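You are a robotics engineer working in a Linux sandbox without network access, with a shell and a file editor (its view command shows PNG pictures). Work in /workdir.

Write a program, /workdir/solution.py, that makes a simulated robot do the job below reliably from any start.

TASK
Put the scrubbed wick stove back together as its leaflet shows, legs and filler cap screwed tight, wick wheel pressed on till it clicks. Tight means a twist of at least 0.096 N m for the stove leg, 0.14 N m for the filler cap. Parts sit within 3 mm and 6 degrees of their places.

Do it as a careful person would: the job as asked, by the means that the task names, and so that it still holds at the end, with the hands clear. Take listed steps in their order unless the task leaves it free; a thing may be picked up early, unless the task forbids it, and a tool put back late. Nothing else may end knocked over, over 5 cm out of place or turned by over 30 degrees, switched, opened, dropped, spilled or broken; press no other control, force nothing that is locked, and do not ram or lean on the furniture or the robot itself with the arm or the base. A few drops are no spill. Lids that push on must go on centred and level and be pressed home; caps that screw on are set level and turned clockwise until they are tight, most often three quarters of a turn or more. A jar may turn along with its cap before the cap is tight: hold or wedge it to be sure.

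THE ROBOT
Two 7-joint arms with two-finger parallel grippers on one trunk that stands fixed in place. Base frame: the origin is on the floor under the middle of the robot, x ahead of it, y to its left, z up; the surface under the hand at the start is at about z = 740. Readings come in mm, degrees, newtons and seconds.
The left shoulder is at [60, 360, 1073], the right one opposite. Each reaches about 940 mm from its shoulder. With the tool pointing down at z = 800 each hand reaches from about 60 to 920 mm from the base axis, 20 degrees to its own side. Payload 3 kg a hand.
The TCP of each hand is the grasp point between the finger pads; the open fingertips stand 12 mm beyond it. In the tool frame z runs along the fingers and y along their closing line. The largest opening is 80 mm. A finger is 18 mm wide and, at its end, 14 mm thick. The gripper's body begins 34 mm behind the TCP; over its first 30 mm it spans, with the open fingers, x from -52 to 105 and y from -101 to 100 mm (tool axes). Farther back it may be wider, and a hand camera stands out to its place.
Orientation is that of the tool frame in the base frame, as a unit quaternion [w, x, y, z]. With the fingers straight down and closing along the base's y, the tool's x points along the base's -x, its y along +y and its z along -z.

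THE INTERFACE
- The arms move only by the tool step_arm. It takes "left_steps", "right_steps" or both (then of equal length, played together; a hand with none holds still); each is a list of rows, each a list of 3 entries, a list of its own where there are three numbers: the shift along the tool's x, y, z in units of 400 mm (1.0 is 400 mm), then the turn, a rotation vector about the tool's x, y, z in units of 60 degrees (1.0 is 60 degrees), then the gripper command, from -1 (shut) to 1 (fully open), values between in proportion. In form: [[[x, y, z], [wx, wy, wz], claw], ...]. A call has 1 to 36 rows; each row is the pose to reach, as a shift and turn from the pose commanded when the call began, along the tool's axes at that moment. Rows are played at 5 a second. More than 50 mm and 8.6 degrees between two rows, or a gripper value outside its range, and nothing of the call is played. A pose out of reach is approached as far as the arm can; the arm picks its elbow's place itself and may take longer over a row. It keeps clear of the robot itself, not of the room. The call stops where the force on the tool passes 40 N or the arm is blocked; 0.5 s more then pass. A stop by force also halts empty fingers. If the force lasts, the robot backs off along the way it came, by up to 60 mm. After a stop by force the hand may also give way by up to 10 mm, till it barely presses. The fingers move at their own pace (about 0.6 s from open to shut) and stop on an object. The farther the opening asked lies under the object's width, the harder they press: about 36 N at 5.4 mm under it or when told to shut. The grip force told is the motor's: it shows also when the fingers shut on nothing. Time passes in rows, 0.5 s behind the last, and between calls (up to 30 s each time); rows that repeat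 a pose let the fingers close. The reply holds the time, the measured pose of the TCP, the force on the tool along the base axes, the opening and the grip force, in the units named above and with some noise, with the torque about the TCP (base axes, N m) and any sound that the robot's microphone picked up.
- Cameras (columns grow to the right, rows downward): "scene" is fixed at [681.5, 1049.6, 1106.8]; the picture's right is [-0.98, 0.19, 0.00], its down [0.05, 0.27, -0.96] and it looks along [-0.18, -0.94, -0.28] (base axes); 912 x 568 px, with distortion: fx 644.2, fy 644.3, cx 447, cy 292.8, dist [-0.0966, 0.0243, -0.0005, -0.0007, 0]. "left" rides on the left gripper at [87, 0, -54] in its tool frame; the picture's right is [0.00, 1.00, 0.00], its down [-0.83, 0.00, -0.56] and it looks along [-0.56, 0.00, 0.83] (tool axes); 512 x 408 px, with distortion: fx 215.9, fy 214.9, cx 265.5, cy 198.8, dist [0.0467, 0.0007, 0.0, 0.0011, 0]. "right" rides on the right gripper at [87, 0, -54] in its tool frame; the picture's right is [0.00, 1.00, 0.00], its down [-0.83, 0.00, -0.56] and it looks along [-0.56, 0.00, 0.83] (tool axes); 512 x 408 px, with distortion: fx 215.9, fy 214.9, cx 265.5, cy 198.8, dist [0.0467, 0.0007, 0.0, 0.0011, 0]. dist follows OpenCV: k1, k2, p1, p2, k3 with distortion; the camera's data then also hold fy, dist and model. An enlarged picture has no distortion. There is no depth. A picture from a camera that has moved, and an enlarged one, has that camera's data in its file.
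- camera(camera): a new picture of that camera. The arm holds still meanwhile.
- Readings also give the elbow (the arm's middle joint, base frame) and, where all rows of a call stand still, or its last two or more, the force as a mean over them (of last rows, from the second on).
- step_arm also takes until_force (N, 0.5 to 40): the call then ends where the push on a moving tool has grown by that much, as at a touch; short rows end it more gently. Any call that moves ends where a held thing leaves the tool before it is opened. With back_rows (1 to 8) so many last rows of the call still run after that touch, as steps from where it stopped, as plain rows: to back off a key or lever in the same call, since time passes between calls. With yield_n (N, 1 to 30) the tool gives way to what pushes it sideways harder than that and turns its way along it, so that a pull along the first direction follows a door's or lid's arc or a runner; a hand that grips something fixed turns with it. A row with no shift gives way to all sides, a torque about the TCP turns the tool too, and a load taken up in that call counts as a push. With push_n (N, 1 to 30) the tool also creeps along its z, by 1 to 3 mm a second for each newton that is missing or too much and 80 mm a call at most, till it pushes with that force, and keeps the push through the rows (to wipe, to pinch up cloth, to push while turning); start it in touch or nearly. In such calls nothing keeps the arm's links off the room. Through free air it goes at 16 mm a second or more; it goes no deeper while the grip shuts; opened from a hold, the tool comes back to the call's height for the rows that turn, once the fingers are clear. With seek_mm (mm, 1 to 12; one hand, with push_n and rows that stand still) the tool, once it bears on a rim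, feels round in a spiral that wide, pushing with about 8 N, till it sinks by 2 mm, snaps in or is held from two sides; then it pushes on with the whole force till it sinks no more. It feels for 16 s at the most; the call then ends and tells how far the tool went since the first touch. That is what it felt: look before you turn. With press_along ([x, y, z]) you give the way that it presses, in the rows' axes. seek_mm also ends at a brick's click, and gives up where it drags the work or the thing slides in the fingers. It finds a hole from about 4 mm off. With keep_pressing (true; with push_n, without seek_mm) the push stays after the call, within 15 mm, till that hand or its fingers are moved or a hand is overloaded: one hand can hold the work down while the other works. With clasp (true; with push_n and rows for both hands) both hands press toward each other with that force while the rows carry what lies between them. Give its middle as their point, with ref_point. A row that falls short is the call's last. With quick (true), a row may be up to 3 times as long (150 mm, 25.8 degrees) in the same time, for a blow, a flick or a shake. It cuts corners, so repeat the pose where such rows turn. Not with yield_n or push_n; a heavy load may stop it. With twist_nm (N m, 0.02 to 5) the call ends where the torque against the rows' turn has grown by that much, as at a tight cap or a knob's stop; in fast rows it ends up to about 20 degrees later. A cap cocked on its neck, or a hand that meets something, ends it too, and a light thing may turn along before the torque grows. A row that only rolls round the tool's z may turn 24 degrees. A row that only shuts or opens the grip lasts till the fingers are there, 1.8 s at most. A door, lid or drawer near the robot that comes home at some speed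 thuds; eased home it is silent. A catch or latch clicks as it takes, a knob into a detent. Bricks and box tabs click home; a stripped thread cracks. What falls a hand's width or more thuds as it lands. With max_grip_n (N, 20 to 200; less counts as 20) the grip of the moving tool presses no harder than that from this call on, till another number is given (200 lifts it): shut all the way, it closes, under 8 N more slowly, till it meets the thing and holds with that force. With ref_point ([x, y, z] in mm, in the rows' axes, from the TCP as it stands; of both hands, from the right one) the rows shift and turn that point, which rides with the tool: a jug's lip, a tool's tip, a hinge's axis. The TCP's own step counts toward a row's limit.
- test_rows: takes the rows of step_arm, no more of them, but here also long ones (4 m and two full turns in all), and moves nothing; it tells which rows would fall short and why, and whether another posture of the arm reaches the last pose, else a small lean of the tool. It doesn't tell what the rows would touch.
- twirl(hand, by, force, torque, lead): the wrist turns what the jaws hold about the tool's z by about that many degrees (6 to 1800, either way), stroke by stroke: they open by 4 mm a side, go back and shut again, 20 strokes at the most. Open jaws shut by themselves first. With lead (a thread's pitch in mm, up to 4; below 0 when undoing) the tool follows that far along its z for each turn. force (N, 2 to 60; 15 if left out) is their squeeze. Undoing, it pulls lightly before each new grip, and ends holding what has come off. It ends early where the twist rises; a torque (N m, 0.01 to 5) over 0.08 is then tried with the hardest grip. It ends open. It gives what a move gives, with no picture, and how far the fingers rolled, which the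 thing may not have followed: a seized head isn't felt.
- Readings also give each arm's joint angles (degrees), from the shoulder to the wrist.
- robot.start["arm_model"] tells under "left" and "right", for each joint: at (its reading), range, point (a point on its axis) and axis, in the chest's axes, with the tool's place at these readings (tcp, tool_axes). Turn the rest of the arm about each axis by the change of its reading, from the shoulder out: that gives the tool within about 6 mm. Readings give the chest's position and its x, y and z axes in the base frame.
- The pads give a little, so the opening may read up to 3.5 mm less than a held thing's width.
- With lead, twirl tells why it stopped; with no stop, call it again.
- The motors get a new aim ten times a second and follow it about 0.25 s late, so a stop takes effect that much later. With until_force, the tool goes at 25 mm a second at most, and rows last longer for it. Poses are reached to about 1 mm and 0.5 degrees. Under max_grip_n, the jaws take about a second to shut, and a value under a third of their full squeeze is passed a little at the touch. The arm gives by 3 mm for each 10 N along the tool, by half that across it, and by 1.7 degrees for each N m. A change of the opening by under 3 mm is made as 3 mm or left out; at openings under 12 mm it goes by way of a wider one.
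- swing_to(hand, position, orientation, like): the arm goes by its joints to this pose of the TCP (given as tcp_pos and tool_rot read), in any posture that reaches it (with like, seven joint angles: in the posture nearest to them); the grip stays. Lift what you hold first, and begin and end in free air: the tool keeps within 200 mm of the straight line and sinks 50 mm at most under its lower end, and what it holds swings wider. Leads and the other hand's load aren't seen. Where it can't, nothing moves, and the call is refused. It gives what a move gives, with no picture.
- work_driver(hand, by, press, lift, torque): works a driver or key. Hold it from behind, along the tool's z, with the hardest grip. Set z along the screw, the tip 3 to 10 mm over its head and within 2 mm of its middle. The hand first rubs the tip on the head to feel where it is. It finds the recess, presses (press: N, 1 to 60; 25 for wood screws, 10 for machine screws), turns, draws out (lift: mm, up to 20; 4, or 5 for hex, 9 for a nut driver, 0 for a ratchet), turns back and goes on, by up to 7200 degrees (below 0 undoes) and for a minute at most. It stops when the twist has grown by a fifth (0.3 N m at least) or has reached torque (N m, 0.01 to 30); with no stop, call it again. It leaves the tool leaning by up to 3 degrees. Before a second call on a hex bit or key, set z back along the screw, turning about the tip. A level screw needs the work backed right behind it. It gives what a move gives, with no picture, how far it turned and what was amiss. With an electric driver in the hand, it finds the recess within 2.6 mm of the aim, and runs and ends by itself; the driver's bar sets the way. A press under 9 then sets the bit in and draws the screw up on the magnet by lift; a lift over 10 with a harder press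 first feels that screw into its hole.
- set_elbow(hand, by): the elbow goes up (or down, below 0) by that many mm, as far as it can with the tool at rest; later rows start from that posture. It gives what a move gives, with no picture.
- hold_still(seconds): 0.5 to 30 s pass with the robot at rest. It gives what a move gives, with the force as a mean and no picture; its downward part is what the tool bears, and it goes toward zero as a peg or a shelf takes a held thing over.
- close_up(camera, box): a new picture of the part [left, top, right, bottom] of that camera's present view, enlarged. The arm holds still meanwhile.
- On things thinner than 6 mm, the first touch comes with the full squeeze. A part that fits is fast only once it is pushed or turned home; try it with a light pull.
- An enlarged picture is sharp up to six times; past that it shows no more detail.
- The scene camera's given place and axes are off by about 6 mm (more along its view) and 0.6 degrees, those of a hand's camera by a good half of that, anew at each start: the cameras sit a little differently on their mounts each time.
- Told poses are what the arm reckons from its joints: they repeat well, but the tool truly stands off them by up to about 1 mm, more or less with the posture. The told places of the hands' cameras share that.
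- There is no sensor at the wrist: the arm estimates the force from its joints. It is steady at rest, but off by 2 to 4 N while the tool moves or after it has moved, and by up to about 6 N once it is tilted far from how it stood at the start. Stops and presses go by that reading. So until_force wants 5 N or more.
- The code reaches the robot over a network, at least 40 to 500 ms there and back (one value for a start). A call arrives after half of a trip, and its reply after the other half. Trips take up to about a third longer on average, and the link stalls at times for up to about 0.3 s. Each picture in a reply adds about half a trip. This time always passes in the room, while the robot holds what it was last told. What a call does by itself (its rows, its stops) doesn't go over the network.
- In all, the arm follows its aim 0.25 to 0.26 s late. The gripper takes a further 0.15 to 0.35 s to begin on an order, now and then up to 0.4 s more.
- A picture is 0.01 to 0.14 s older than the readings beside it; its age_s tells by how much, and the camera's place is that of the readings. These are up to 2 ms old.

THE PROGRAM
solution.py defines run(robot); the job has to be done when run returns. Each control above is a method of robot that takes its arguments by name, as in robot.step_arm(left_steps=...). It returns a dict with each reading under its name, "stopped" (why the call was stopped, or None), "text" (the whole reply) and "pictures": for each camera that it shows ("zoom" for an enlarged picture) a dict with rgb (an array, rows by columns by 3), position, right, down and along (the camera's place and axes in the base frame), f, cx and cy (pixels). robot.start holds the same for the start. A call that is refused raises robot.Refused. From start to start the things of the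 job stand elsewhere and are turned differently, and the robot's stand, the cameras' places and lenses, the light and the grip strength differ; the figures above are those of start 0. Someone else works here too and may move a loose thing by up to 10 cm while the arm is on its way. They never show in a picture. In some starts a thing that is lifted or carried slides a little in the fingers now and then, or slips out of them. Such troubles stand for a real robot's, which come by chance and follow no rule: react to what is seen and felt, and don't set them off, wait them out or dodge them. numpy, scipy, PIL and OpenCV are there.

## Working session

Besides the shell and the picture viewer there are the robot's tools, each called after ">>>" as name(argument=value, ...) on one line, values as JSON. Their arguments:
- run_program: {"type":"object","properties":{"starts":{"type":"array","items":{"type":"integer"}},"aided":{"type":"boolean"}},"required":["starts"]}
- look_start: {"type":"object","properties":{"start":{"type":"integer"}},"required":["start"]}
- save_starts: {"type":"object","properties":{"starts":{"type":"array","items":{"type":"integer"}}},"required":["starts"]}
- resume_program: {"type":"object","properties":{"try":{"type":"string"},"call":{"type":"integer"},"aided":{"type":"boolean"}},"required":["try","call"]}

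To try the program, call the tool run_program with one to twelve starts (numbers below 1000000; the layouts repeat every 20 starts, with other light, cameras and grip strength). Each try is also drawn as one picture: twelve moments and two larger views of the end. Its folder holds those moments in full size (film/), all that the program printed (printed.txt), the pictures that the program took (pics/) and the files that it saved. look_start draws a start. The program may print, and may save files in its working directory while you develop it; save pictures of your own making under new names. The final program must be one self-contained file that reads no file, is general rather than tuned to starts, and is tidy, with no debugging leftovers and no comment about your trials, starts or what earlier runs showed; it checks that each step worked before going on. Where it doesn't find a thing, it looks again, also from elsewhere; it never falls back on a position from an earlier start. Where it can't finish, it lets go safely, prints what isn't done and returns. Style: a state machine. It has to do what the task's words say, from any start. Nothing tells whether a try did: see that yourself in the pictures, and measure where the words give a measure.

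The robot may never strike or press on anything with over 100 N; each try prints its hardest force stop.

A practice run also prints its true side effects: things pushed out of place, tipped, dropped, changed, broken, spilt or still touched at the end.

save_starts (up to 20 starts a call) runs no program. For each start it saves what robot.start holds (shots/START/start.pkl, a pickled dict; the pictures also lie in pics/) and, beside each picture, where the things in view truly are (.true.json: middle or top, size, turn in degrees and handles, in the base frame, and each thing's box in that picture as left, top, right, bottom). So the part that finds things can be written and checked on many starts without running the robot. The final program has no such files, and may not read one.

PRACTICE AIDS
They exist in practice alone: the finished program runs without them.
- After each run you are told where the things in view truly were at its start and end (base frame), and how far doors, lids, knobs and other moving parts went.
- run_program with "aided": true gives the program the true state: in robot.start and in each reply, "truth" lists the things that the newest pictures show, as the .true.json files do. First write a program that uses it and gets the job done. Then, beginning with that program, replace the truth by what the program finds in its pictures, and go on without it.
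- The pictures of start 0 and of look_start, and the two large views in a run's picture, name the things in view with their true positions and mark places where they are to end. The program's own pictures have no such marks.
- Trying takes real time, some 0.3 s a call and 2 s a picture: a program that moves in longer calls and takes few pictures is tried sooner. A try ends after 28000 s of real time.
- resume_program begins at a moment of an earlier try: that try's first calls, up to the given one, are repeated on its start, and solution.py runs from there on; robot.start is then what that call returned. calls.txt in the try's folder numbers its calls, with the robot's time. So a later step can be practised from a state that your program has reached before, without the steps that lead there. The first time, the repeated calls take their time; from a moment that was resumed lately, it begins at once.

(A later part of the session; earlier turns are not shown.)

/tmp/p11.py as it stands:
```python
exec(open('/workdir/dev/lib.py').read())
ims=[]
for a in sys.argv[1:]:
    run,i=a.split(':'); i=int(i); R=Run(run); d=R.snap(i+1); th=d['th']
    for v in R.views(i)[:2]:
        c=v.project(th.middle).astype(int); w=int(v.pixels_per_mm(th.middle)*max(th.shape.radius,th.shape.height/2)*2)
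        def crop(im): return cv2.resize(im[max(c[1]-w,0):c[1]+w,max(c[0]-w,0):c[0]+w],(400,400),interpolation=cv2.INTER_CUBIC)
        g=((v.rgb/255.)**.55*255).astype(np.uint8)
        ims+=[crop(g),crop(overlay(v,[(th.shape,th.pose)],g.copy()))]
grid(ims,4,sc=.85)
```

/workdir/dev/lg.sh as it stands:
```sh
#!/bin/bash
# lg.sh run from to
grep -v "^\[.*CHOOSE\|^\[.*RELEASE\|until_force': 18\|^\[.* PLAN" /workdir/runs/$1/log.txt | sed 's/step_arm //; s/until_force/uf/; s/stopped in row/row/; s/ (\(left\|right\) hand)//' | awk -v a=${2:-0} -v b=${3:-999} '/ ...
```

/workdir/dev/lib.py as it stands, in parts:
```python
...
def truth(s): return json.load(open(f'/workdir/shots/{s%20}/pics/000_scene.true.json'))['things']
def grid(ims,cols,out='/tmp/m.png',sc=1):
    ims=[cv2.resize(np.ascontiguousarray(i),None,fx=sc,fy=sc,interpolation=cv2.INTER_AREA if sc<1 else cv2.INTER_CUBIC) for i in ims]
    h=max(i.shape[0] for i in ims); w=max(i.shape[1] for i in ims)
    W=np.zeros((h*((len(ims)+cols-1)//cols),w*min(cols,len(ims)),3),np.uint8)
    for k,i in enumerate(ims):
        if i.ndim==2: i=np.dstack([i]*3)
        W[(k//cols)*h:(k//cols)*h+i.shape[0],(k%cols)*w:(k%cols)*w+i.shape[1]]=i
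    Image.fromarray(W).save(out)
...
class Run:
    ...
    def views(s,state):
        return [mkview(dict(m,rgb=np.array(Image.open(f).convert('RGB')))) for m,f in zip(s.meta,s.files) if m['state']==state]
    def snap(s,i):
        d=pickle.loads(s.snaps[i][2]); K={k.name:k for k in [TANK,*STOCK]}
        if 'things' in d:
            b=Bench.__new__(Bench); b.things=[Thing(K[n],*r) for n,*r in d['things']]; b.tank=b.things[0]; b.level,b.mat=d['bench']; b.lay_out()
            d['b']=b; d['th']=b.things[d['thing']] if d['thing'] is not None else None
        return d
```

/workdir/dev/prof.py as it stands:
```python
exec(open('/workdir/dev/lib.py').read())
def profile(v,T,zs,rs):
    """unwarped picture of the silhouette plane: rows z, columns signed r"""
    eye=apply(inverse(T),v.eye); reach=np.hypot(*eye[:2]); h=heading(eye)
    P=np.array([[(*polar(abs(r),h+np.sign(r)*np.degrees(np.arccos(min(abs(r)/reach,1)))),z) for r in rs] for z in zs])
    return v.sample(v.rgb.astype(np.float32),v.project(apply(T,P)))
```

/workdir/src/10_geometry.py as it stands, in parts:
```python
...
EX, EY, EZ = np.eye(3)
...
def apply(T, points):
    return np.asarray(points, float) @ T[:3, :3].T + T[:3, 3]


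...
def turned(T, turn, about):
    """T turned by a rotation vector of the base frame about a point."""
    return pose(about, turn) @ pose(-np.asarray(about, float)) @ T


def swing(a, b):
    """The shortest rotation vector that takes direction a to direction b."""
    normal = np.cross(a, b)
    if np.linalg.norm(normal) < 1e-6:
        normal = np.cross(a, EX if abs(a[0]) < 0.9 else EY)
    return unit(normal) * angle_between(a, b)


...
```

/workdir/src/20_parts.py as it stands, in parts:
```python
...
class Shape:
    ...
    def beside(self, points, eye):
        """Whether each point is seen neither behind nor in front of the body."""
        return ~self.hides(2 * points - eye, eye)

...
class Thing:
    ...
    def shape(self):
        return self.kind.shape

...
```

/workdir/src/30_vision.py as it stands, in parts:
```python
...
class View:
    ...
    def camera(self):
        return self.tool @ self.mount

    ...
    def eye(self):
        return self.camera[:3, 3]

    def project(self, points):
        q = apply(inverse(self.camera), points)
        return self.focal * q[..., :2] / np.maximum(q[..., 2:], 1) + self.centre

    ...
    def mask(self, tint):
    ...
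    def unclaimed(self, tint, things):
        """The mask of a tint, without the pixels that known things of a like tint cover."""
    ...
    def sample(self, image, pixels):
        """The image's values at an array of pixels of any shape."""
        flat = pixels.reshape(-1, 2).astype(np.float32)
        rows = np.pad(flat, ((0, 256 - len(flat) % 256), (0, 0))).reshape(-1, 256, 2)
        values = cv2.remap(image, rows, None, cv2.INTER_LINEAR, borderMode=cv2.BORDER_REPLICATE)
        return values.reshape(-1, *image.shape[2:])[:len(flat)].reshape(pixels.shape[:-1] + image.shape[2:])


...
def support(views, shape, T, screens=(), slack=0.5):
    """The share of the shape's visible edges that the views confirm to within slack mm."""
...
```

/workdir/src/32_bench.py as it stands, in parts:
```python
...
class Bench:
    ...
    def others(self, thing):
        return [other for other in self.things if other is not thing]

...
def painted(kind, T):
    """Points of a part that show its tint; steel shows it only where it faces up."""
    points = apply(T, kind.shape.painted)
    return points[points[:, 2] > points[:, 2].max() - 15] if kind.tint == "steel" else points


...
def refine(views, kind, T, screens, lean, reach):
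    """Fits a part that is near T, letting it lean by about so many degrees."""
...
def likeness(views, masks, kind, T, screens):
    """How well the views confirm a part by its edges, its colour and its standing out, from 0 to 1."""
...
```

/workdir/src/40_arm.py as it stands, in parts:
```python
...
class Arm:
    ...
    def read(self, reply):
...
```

```bash
cd /workdir; W=170 dev/lg.sh 019_start104 110 124; echo; grep -n "SEAT narrow" runs/019_start106/log.txt | head -3; for r in runs/019_start1* runs/018_start10[0157]; do echo $r $(grep -A3 "VERIFY narrow" $r/log.txt | grep -o "sits.*tilt [0-9.]*" ) $(grep -A8 "LOCATE narrow" $r/log.txt | grep -o "\(left\|right\) cost.*home" | head -1); done
```

```text
[110] #444 t1196 r2760 VERIFY leg
    stove True [ 0.18 -0.27] yaw -0.94 support 0.92
    sits [89.75  0.85 52.92] tilt 0.0 support 0.93 CHOOSE
[112] #449 t1206 r2770 LOCATE narrow sleeve
    at [ 768.83 -102.28  791.78] by [ 0.09 -5.99  6.44] tilt 17.8 like 0.40 11s
    right cost 8.0 yaw -58>-1 lean 6>15 home True -> PICK
[114] #455 t1215 r2784 PICK narrow sleeve
    last look [-0.06 -0.48 -0.  ] width 55.8 joints [23. 58. -3. 61. -0. 67. 79.]
[115] #463 t1234 r2801 CARRY narrow sleeve
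    #466 in hand: shift [-0.19  0.04  0.08] turn [-0.3   0.15 -0.  ] support 0.37
    stove True [0.36 0.95] yaw -0.73 support 0.76
[116] #466 t1244 r2815 SEAT narrow sleeve
    #468 {'uf': 12} p[603.4, -56.0, 923.7] F[-1.6, -1.8, 0.7] w55.4 row 4: touch
  !!!! the right hand met something
[117] #468 t1246 r2820 RECOVER narrow sleeve
[118] #468 t1246 r2820 CARRY narrow sleeve
    #471 in hand: shift [ 0.67 -0.2   0.08] turn [0.07 0.44 0.  ] support 0.40
[119] #471 t1256 r2835 SEAT narrow sleeve
    #474 in hand: shift [ 0.19 -0.35  0.07] turn [0.14 0.26 0.  ] support 0.42
    #476 {'uf': 7} p[767.3, -91.6, 825.4] F[-3.6, -1.0, 4.5] w55.4 
    left 2.2 side [ 0.59 -0.31] F [-3.6 -1.   4.5]
[121] #478 t1272 r2859 LOCATE narrow sleeve
    at [767.31 -97.56 784.75] by [-1.52  4.72 -7.03] tilt 0.0 like 0.45 8s
    #483 test_rows right hand would fall short: row 14, 15, 16, 17, 18, 19, 20, 21, 22, 23, 24, 25 (row 14: joint 7 at its end (1 is at the shoulder); short by 1.0 mm an
    #484 test_rows right hand would fall short: row 20, 21, 22, 23, 24 (row 20: joint 7 at its end (1 is at the shoulder); short by 18.0 mm and 129.0 degrees; another po
    right cost 5.3 yaw 100>-1 lean 0>0 home True -> PICK
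[123] #485 t1279 r2873 PICK narrow sleeve
    last look [ 0.17  0.13 -0.  ] width 55.1 joints [  8.  55.  19.  70. -18.  58. -72.]
[124] #493 t1302 r2895 CARRY narrow sleeve
    #496 in hand: shift [-2.13  0.82  0.61] turn [-0.61 -1.29 -0.  ] support 0.71
    stove True [0.35 0.12] yaw -0.77 support 0.87

326:[122] #496 t1313 r3072 SEAT narrow sleeve
343:[128] #519 t1353 r3133 SEAT narrow sleeve
runs/019_start102 sits [ 0.11 0.68 75.13] tilt 0.0 left cost 12.8 yaw -124>-120 lean 0>0 home
runs/019_start104 sits [-2.97 1.12 74.3 ] tilt 2.3 sits [-2.95 2.11 75.71] tilt 3.0 sits [ 0.34 0.14 75.32] tilt 0.0 right cost 8.0 yaw -58>-1 lean 6>15 home
runs/019_start106 sits [-3.23 1.84 74.84] tilt 2.8 sits [-0.06 1.06 74.89] tilt 0.0 right cost 4.6 yaw 28>0 lean 0>0 home
runs/019_start109 sits [ 0.79 -0.85 74.9 ] tilt 0.0 right cost 4.6 yaw 120>123 lean 0>0 home
runs/019_start110 sits [-0.06 -0.73 75.16] tilt 0.0 left cost 5.2 yaw -149>-119 lean 15>15 home
runs/019_start112 sits [ 1.4 0.41 74.95] tilt 0.0 left cost 5.0 yaw -122>-119 lean 0>0 home
runs/019_start115 sits [-0.49 -0.67 75.21] tilt 0.0 left cost 4.7 yaw -42>1 lean 0>0 home
runs/019_start119 sits [ 0.11 -0.17 75.28] tilt 0.0 left cost 4.6 yaw -128>-119 lean 0>0 home
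runs/019_start123 sits [ 0.22 -0.05 75.35] tilt 0.0 left cost 4.6 yaw -29>-0 lean 0>0 home
runs/019_start128 sits [-0.78 0.27 74.92] tilt 0.0 right cost 10.0 yaw 179>101 lean 10>30 home
runs/018_start100 sits [-0.1 0.22 75.53] tilt 0.0 left cost 3.8 yaw 0>1 lean 15>15 home
runs/018_start101 sits [ 0.01 0.29 75.21] tilt 0.0 right cost 4.5 yaw 31>1 lean 15>15 home
runs/018_start105 sits [ 0.21 -0.68 75.29] tilt 0.0 left cost 37.9 yaw -34>-160 lean 49>60 home
runs/018_start107 sits [ 1.21 0.36 75.15] tilt 0.0 left cost 5.1 yaw -122>-120 lean 0>0 home
```

```bash
cd /workdir; W=170 dev/lg.sh 019_start104 124 140 | grep -v set_elbow;  W=170 dev/lg.sh 019_start106 118 131 | grep -v set_elbow; cat /tmp/p10.py; python /tmp/p11.py 019_start104:112 019_start104:121 019_start104:127 019_start106:124
```

```text
[124] #493 t1302 r2895 CARRY narrow sleeve
    #496 in hand: shift [-2.13  0.82  0.61] turn [-0.61 -1.29 -0.  ] support 0.71
    stove True [0.35 0.12] yaw -0.77 support 0.87
[125] #496 t1313 r2913 SEAT narrow sleeve
    #499 in hand: shift [-0.75 -0.08  0.28] turn [ 0.   -0.26  0.  ] support 0.75
    stove True [ 0.03 -0.11] yaw -0.75 support 0.87
    #501 {'uf': 7} p[603.0, -56.5, 898.9] F[-0.2, 0.4, 1.4] w55.1 
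    left 0.2 side [-0.56  0.08] F [-0.2  0.4  1.4]
[127] #503 t1323 r2933 VERIFY narrow sleeve
    stove True [-0.46  0.02] yaw -0.79 support 0.79
    sits [-2.97  1.12 74.3 ] tilt 2.3 support 0.83 PLAN
    right cost 4.8 yaw -7>-1 lean 17>15 home True -> PICK
[129] #508 t1330 r2943 PICK narrow sleeve
    last look [ 0.41 -0.01 -0.  ] width 55.8 joints [16. 31. 12. 97.  5. 67. 31.]
[130] #516 t1348 r2965 CARRY narrow sleeve
    #519 in hand: shift [-1.94 -1.09 -0.44] turn [ 0.76 -1.93  0.  ] support 0.88
    stove True [-0.33  0.19] yaw -0.64 support 0.84
[131] #519 t1353 r2974 SEAT narrow sleeve
    #522 in hand: shift [ 0.11 -0.02  0.02] turn [0.01 0.14 0.  ] support 0.93
    stove True [-0.91  0.09] yaw -0.85 support 0.83
    #524 {'uf': 7} p[602.5, -56.0, 894.5] F[-1.7, 0.1, 0.0] w55.8 
    left 0.1 side [-0.04 -0.1 ] F [-1.7  0.1  0. ]
[133] #526 t1364 r2990 VERIFY narrow sleeve
    stove True [0.13 0.08] yaw -0.97 support 0.82
    sits [-2.95  2.11 75.71] tilt 3.0 support 0.77 PLAN
    right cost 4.9 yaw -9>-1 lean 18>15 home True -> PICK
[135] #531 t1371 r3004 PICK narrow sleeve
    last look [-0.48  0.5   0.  ] width 56.1 joints [18. 30. 10. 97.  7. 66. 33.]
[136] #539 t1389 r3025 CARRY narrow sleeve
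    #542 in hand: shift [-2.55 -0.71 -0.2 ] turn [ 0.64 -1.64  0.  ] support 0.76
    stove True [-0.14  0.03] yaw -0.99 support 0.79
[137] #542 t1394 r3035 SEAT narrow sleeve
    #545 in hand: shift [-1.56 -0.71  0.27] turn [ 0.51 -0.74  0.  ] support 0.90
    stove True [0.05 0.11] yaw -1.01 support 0.81
    #547 {'uf': 7} p[602.3, -56.2, 896.2] F[-0.9, 0.6, 1.0] w56.1 
    left -0.0 side [ 0.54 -0.1 ] F [-0.9  0.6  1. ]
[139] #549 t1405 r3048 VERIFY narrow sleeve
    stove True [-0.13 -0.24] yaw -1.19 support 0.75
    sits [ 0.34  0.14 75.32] tilt 0.0 support 0.69 CHOOSE
[118] #478 t1274 r3026 LOCATE narrow sleeve
    at [742.89 -35.6  784.38] by [-2.16  1.35  0.43] tilt 0.0 like 0.44 13s
    right cost 4.6 yaw 28>0 lean 0>0 home True -> PICK
[120] #485 t1285 r3042 PICK narrow sleeve
    last look [ 0.18 -0.31 -0.  ] width 55.7 joints [26. 53. -1. 71.  1. 56. -3.]
[121] #493 t1304 r3059 CARRY narrow sleeve
    #496 in hand: shift [-1.02 -0.7   1.06] turn [0.47 0.29 0.  ] support 0.93
    stove True [-0.25  0.26] yaw 0.11 support 0.91
[122] #496 t1313 r3072 SEAT narrow sleeve
    #499 in hand: shift [-0.08  0.01  0.11] turn [-0.02  0.02  0.  ] support 0.98
    stove True [ 0.01 -0.04] yaw 0.10 support 0.89
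    #501 {'uf': 7} p[501.3, -5.1, 899.2] F[-0.2, 0.5, -1.7] w55.7 
    left 0.3 side [ 0.1  -0.06] F [-0.2  0.5 -1.7]
[124] #503 t1323 r3091 VERIFY narrow sleeve
    stove True [-0.46 -0.07] yaw 0.17 support 0.94
    sits [-3.23  1.84 74.84] tilt 2.8 support 0.84 PLAN
    right cost 5.0 yaw -8>0 lean 18>15 home True -> PICK
[126] #508 t1330 r3102 PICK narrow sleeve
    last look [ 0.57  0.   -0.  ] width 55.4 joints [ 37.  21.  -2. 113.  16.  60.  33.]
[127] #516 t1348 r3122 CARRY narrow sleeve
    #519 in hand: shift [-3.49 -0.21  0.13] turn [ 0.04 -2.67 -0.  ] support 0.94
    stove True [0.09 0.1 ] yaw 0.13 support 0.90
[128] #519 t1353 r3133 SEAT narrow sleeve
    #522 in hand: shift [-0.25 -0.01  0.07] turn [-0.06 -0.09 -0.  ] support 0.97
    stove True [-0.14  0.08] yaw 0.23 support 0.90
    #524 {'uf': 7} p[502.4, -4.6, 895.8] F[0.9, -0.3, -2.6] w55.1 
    left 0.1 side [0.5  0.27] F [ 0.9 -0.3 -2.6]
[130] #526 t1363 r3151 VERIFY narrow sleeve
    stove True [ 0.06 -0.07] yaw 0.10 support 0.94
    sits [-0.06  1.06 74.89] tilt 0.0 support 0.71 CHOOSE
exec(open('/workdir/dev/lib.py').read())
ims=[]
for a in sys.argv[1:]:
    run,i=a.split(':'); i=int(i); R=Run(run); d0=R.snap(i); d=R.snap(i+1); v=R.views(i)[0]; th=d['th']
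    h0=d0['move']['held']; r=measure_in_hand(v,th.kind,h0,d0['move']['grasp'])
    c=v.project(apply(v.tool@h0,th.shape.middle)).astype(int); w=int(v.pixels_per_mm(apply(v.tool@h0,th.shape.middle))*max(th.shape.radius,th.shape.height/2)*1.6)
    def crop(im): return cv2.resize(im[max(c[1]-w,0):c[1]+w,max(c[0]-w,0):c[0]+w],(400,400),interpolation=cv2.INTER_CUBIC)
    ims+=[crop(v.rgb)]+[crop(overlay(v,[(th.shape,v.tool@h)])) for h in (h0,d['move']['held'],r)]
grid(ims,4,sc=.85)
```

View /tmp/m.png

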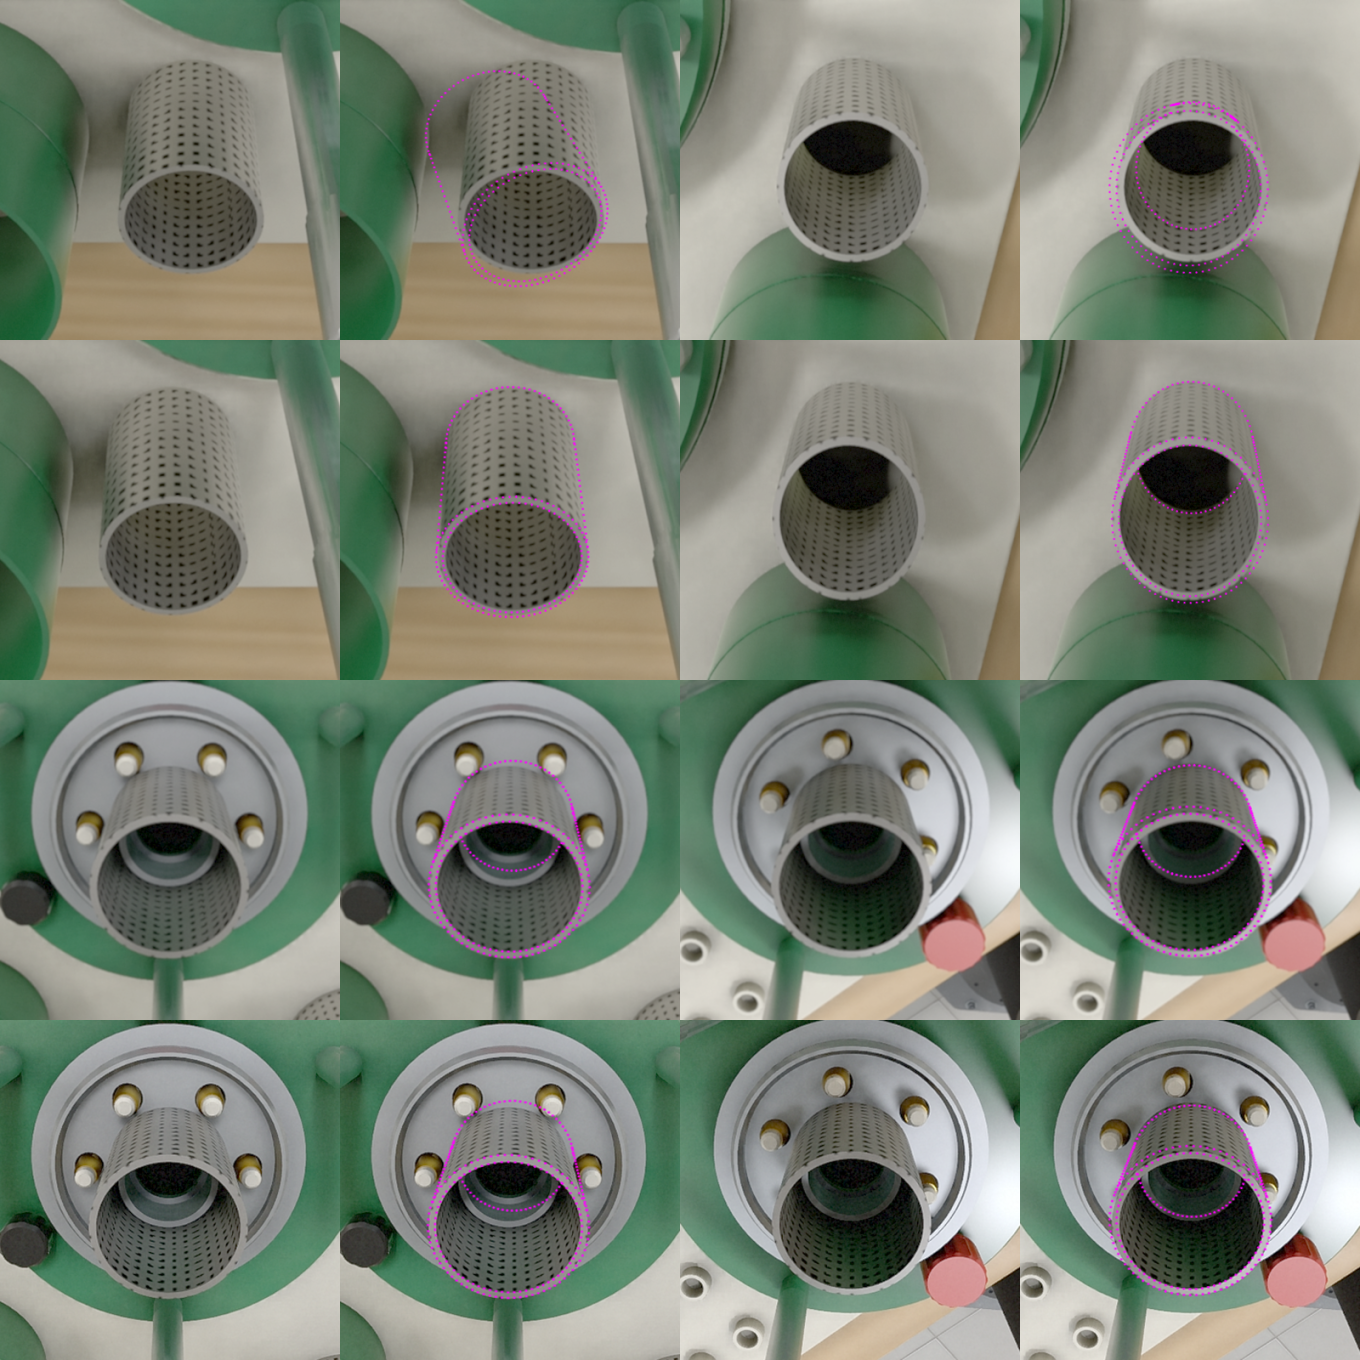

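```bash
cd /workdir; cat dev/tune.py | head -60; python - <<'E'
exec(open('/workdir/dev/lib.py').read())
for t in truth(0):
    if 'sleeve' in t['name'] or 'drum' in t['name'] or 'jacket' in t['name']: print(t)
E
```

```text
exec(open('/workdir/dev/prof.py').read())
def cases(runs,name,states=('LOCATE','CARRY','SEAT','VERIFY')):
    out=[]
    for run in runs:
        R=Run(run)
        for i,(n,st,blob) in enumerate(R.snaps[:-1]):
            if st not in states or R.snaps[i+1][1]=='RECOVER': continue
            vs=R.views(i)
            if not vs: continue
            d=R.snap(i+1); th=d['th']
            if th is None or th.kind.name!=name: continue
            R0=d['b'].tank.pose[:3,:3]
            if abs(R0@R0.T-np.eye(3)).max()>1e-4: continue
            if st in('CARRY','SEAT'): out.append((run,i,st,vs[:1],vs[0].tool@d['move']['held'],[],d))
            else:
                if st=='VERIFY':
                    for v in vs: d['b'].anchor(v,[th])
                out.append((run,i,st,vs,th.pose,d['b'].others(th),d))
    return out
def residuals(kind,cs):
    acc={}
    for run,i,st,vs,T,scr,d in cs:
        yaw=1 if kind.period else 0
        if len(vs)==1: T=fit(vs,kind.shape,T,(1.2,.5,.6,1.5,2.5,yaw),1.5,vs[0].tool)
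        else: T=fit(vs,kind.shape,T,(2,2,1.5,2,2,yaw),1.5,screens=scr)
        for v in vs:
            s=v.pixels_per_mm(apply(T,kind.shape.middle)); m=match_edges(v,kind.shape,T,max(3,1.3*s),scr)
            if not len(m[0]): continue
            miss,w,pts,slope=edge_equations(v,T,m,max(1,.4*s)); own=m[0]; sl=slope@T[:3,:3]
            r=np.hypot(own[:,0],own[:,1]); jr=(sl[:,:2]*own[:,:2]).sum(1)/r
            for k in range(len(own)):
                key=next((('ring',z,rr) for x,y,z,rr in kind.shape.rings+[(0,0,*b) for b in kind.shape.bevels] if x==0==y and abs(z-own[k,2])+abs(rr-r[k])<1e-4),None) or next((('wall',z0,rr) for z0,z1,rr in kind.shape.walls if z0-.01<=own[k,2]<=z1+.01 and abs(rr-r[k])<1e-4),('other',0,0))
                acc.setdefault(key,[]).append((jr[k]/s,sl[k,2]/s,miss[k]/s,w[k],abs(miss[k])<max(1.3,.5*s) and m[4][k]>4))
    for key,a in sorted(acc.items()):
        a=np.array(a); J=a[:,:2]; H=(J.T*a[:,3])@J+np.eye(2)*.5; x=-np.linalg.solve(H,(J.T*a[:,3])@a[:,2])
        print(key,'n',len(a),'dr %.2f dz %.2f'%tuple(x),'good %.2f'%a[:,4].mean())
RUNS=sorted(os.path.basename(p) for p in glob.glob('/workdir/runs/01[67]*'))
if __name__=='__main__' and len(sys.argv)>1:
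    for name in sys.argv[1:]:
        kind=[k for k in STOCK if k.name==name][0]; cs=cases(RUNS,name); print('==',name,len(cs)); residuals(kind,cs)
{'name': 'narrow flame sleeve', 'centre': [643.0, 227.0, 785.0], 'size': [57.0, 57.0, 70.0], 'yaw': -118.0, 'tilt': 0, 'foot_top_z': [750.0, 820.0], 'box': [337, 322, 380, 384]}
{'name': 'wide flame sleeve', 'centre': [760.0, 154.0, 786.0], 'size': [98.0, 98.0, 72.0], 'yaw': -113.0, 'tilt': 0, 'foot_top_z': [750.0, 822.0], 'box': [238, 306, 311, 376]}
{'name': 'chimney jacket', 'centre': [756.0, 5.0, 798.0], 'size': [119.0, 119.0, 96.0], 'yaw': 93.0, 'tilt': 0, 'foot_top_z': [750.0, 846.0], 'box': [243, 266, 320, 336]}
```

```bash
cd /workdir; cat > /tmp/s1.py <<'E'
exec(open('/workdir/dev/lib.py').read())
name=sys.argv[1]
ims=[]
for run in sorted(glob.glob('/workdir/runs/01[89]*')):
    R=Run(os.path.basename(run))
    for i,(n,st,blob) in enumerate(R.snaps[:-1]):
        if st!='LOCATE': continue
        d=R.snap(i+1); th=d['th']
        if th is None or th.kind.name!=name: continue
        vs=R.views(i)[:2]; O=d['b'].others(th); k=th.kind
        T=R.snap(i)['th'].pose if th.tilt>10 else th.pose
        T=refine(vs,k,turned(T,swing(T[:3,2],EZ),apply(T,k.shape.middle)),O,0,3.5)
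        masks=[v.unclaimed(k.tint,O) for v in vs]; out=[]
        for v,m in zip(vs,masks):
            px=v.project(painted(k,T)); halo=v.project(apply(T,k.shape.halo[k.shape.beside(k.shape.halo,apply(inverse(T),v.eye))]))
            out+=[support([v],k.shape,T,O,.9),v.sample(m,px).mean(),v.sample(v.mask(k.tint),px).mean(),v.sample(m,halo).mean()]
        print(run[-7:],i,np.array(out),'%.2f'%likeness(vs,masks,k,T,O))
        if run[-3:] in('104','106','110','102') and len(ims)<8: ims+=[vs[0].rgb,(masks[0]*255).astype(np.uint8)]
grid(ims,4,sc=.6)
E
python /tmp/s1.py "narrow sleeve"
```

```text
tart100 112 [0.86 0.63 0.63 0.25 0.85 0.65 0.65 0.29] 0.66
tart101 112 [0.79 0.64 0.64 0.   0.67 0.5  0.5  0.29] 0.57
tart105 85 [0.64 0.51 0.51 0.   0.62 0.16 0.16 0.  ] 0.41
tart105 91 [0.75 0.85 0.85 0.14 0.72 0.71 0.71 0.5 ] 0.62
tart105 121 [0.7  0.72 0.72 0.25 0.76 0.82 0.82 0.  ] 0.65
tart107 115 [0.74 0.34 0.34 0.   0.78 0.72 0.72 0.17] 0.60
tart102 112 [0.71 0.25 0.25 0.   0.77 0.4  0.4  0.  ] 0.45
tart102 123 [0.73 0.45 0.45 0.   0.65 0.26 0.26 0.  ] 0.44
tart104 112 [0.63 0.23 0.23 0.   0.7  0.3  0.3  0.  ] 0.36
tart104 121 [0.81 0.37 0.37 0.09 0.76 0.22 0.22 0.  ] 0.45
tart106 118 [0.79 0.34 0.34 0.   0.83 0.17 0.17 0.  ] 0.44
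tart109 154 [0.95 0.44 0.44 0.   0.62 0.55 0.55 0.14] 0.57
tart110 123 [0.77 0.37 0.37 0.   0.82 0.6  0.6  0.  ] 0.59
tart112 123 [0.79 0.27 0.27 0.   0.8  0.25 0.25 0.  ] 0.41
tart115 126 [0.74 0.58 0.58 0.   0.79 0.65 0.65 0.34] 0.61
tart119 133 [0.82 0.29 0.29 0.   0.82 0.13 0.13 0.03] 0.41
tart123 157 [0.73 0.65 0.65 0.   0.74 0.55 0.55 0.  ] 0.58
tart128 112 [0.59 0.48 0.48 0.14 0.66 0.68 0.68 0.  ] 0.50
```

View /tmp/m.png

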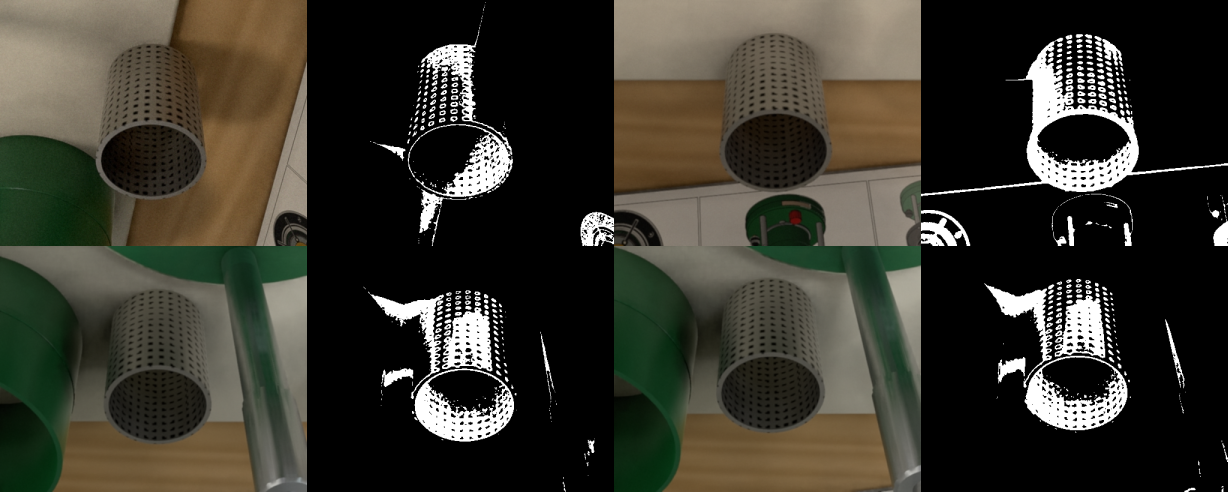

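```bash
cd /workdir; cat > /tmp/s2.py <<'E'
exec(open('/workdir/dev/lib.py').read())
def dotted(v):
    g=v.smooth.mean(2)+4
    size=2*int(np.clip(2.2*v.focal/(v.eye[2]-790)*abs(v.camera[2,2]),2,12))+1
    k=cv2.getStructuringElement(cv2.MORPH_ELLIPSE,(size,size))
    closed=cv2.morphologyEx(g,cv2.MORPH_CLOSE,k)
    lines=np.min([cv2.morphologyEx(g,cv2.MORPH_CLOSE,q) for q in (np.ones((1,size),np.uint8),np.ones((size,1),np.uint8),np.eye(size,dtype=np.uint8),np.eye(size,dtype=np.uint8)[::-1].copy())],0)
    dots=(1-g/lines>0.06).astype(np.uint8)
    m=cv2.morphologyEx(dots,cv2.MORPH_CLOSE,cv2.getStructuringElement(cv2.MORPH_ELLIPSE,(2*size+1,)*2))
    return cv2.morphologyEx(m,cv2.MORPH_OPEN,k),dots,size
ims=[]
for run,i,j in [('019_start104',112,0),('019_start102',112,1),('019_start119',133,1),('019_start104',1,5),('019_start102',1,12),('019_start119',1,4),('019_start112',1,12),('018_start105',1,5)]:
    R=Run(run); v=R.views(i)[j]; m,d,s=dotted(v); print(s)
    ims+=[v.rgb,np.dstack([m*255,d*255,m*255])]
grid(ims,4,sc=.68)
E
python /tmp/s2.py
```

```text
13
13
15
5
5
5
5
5
```

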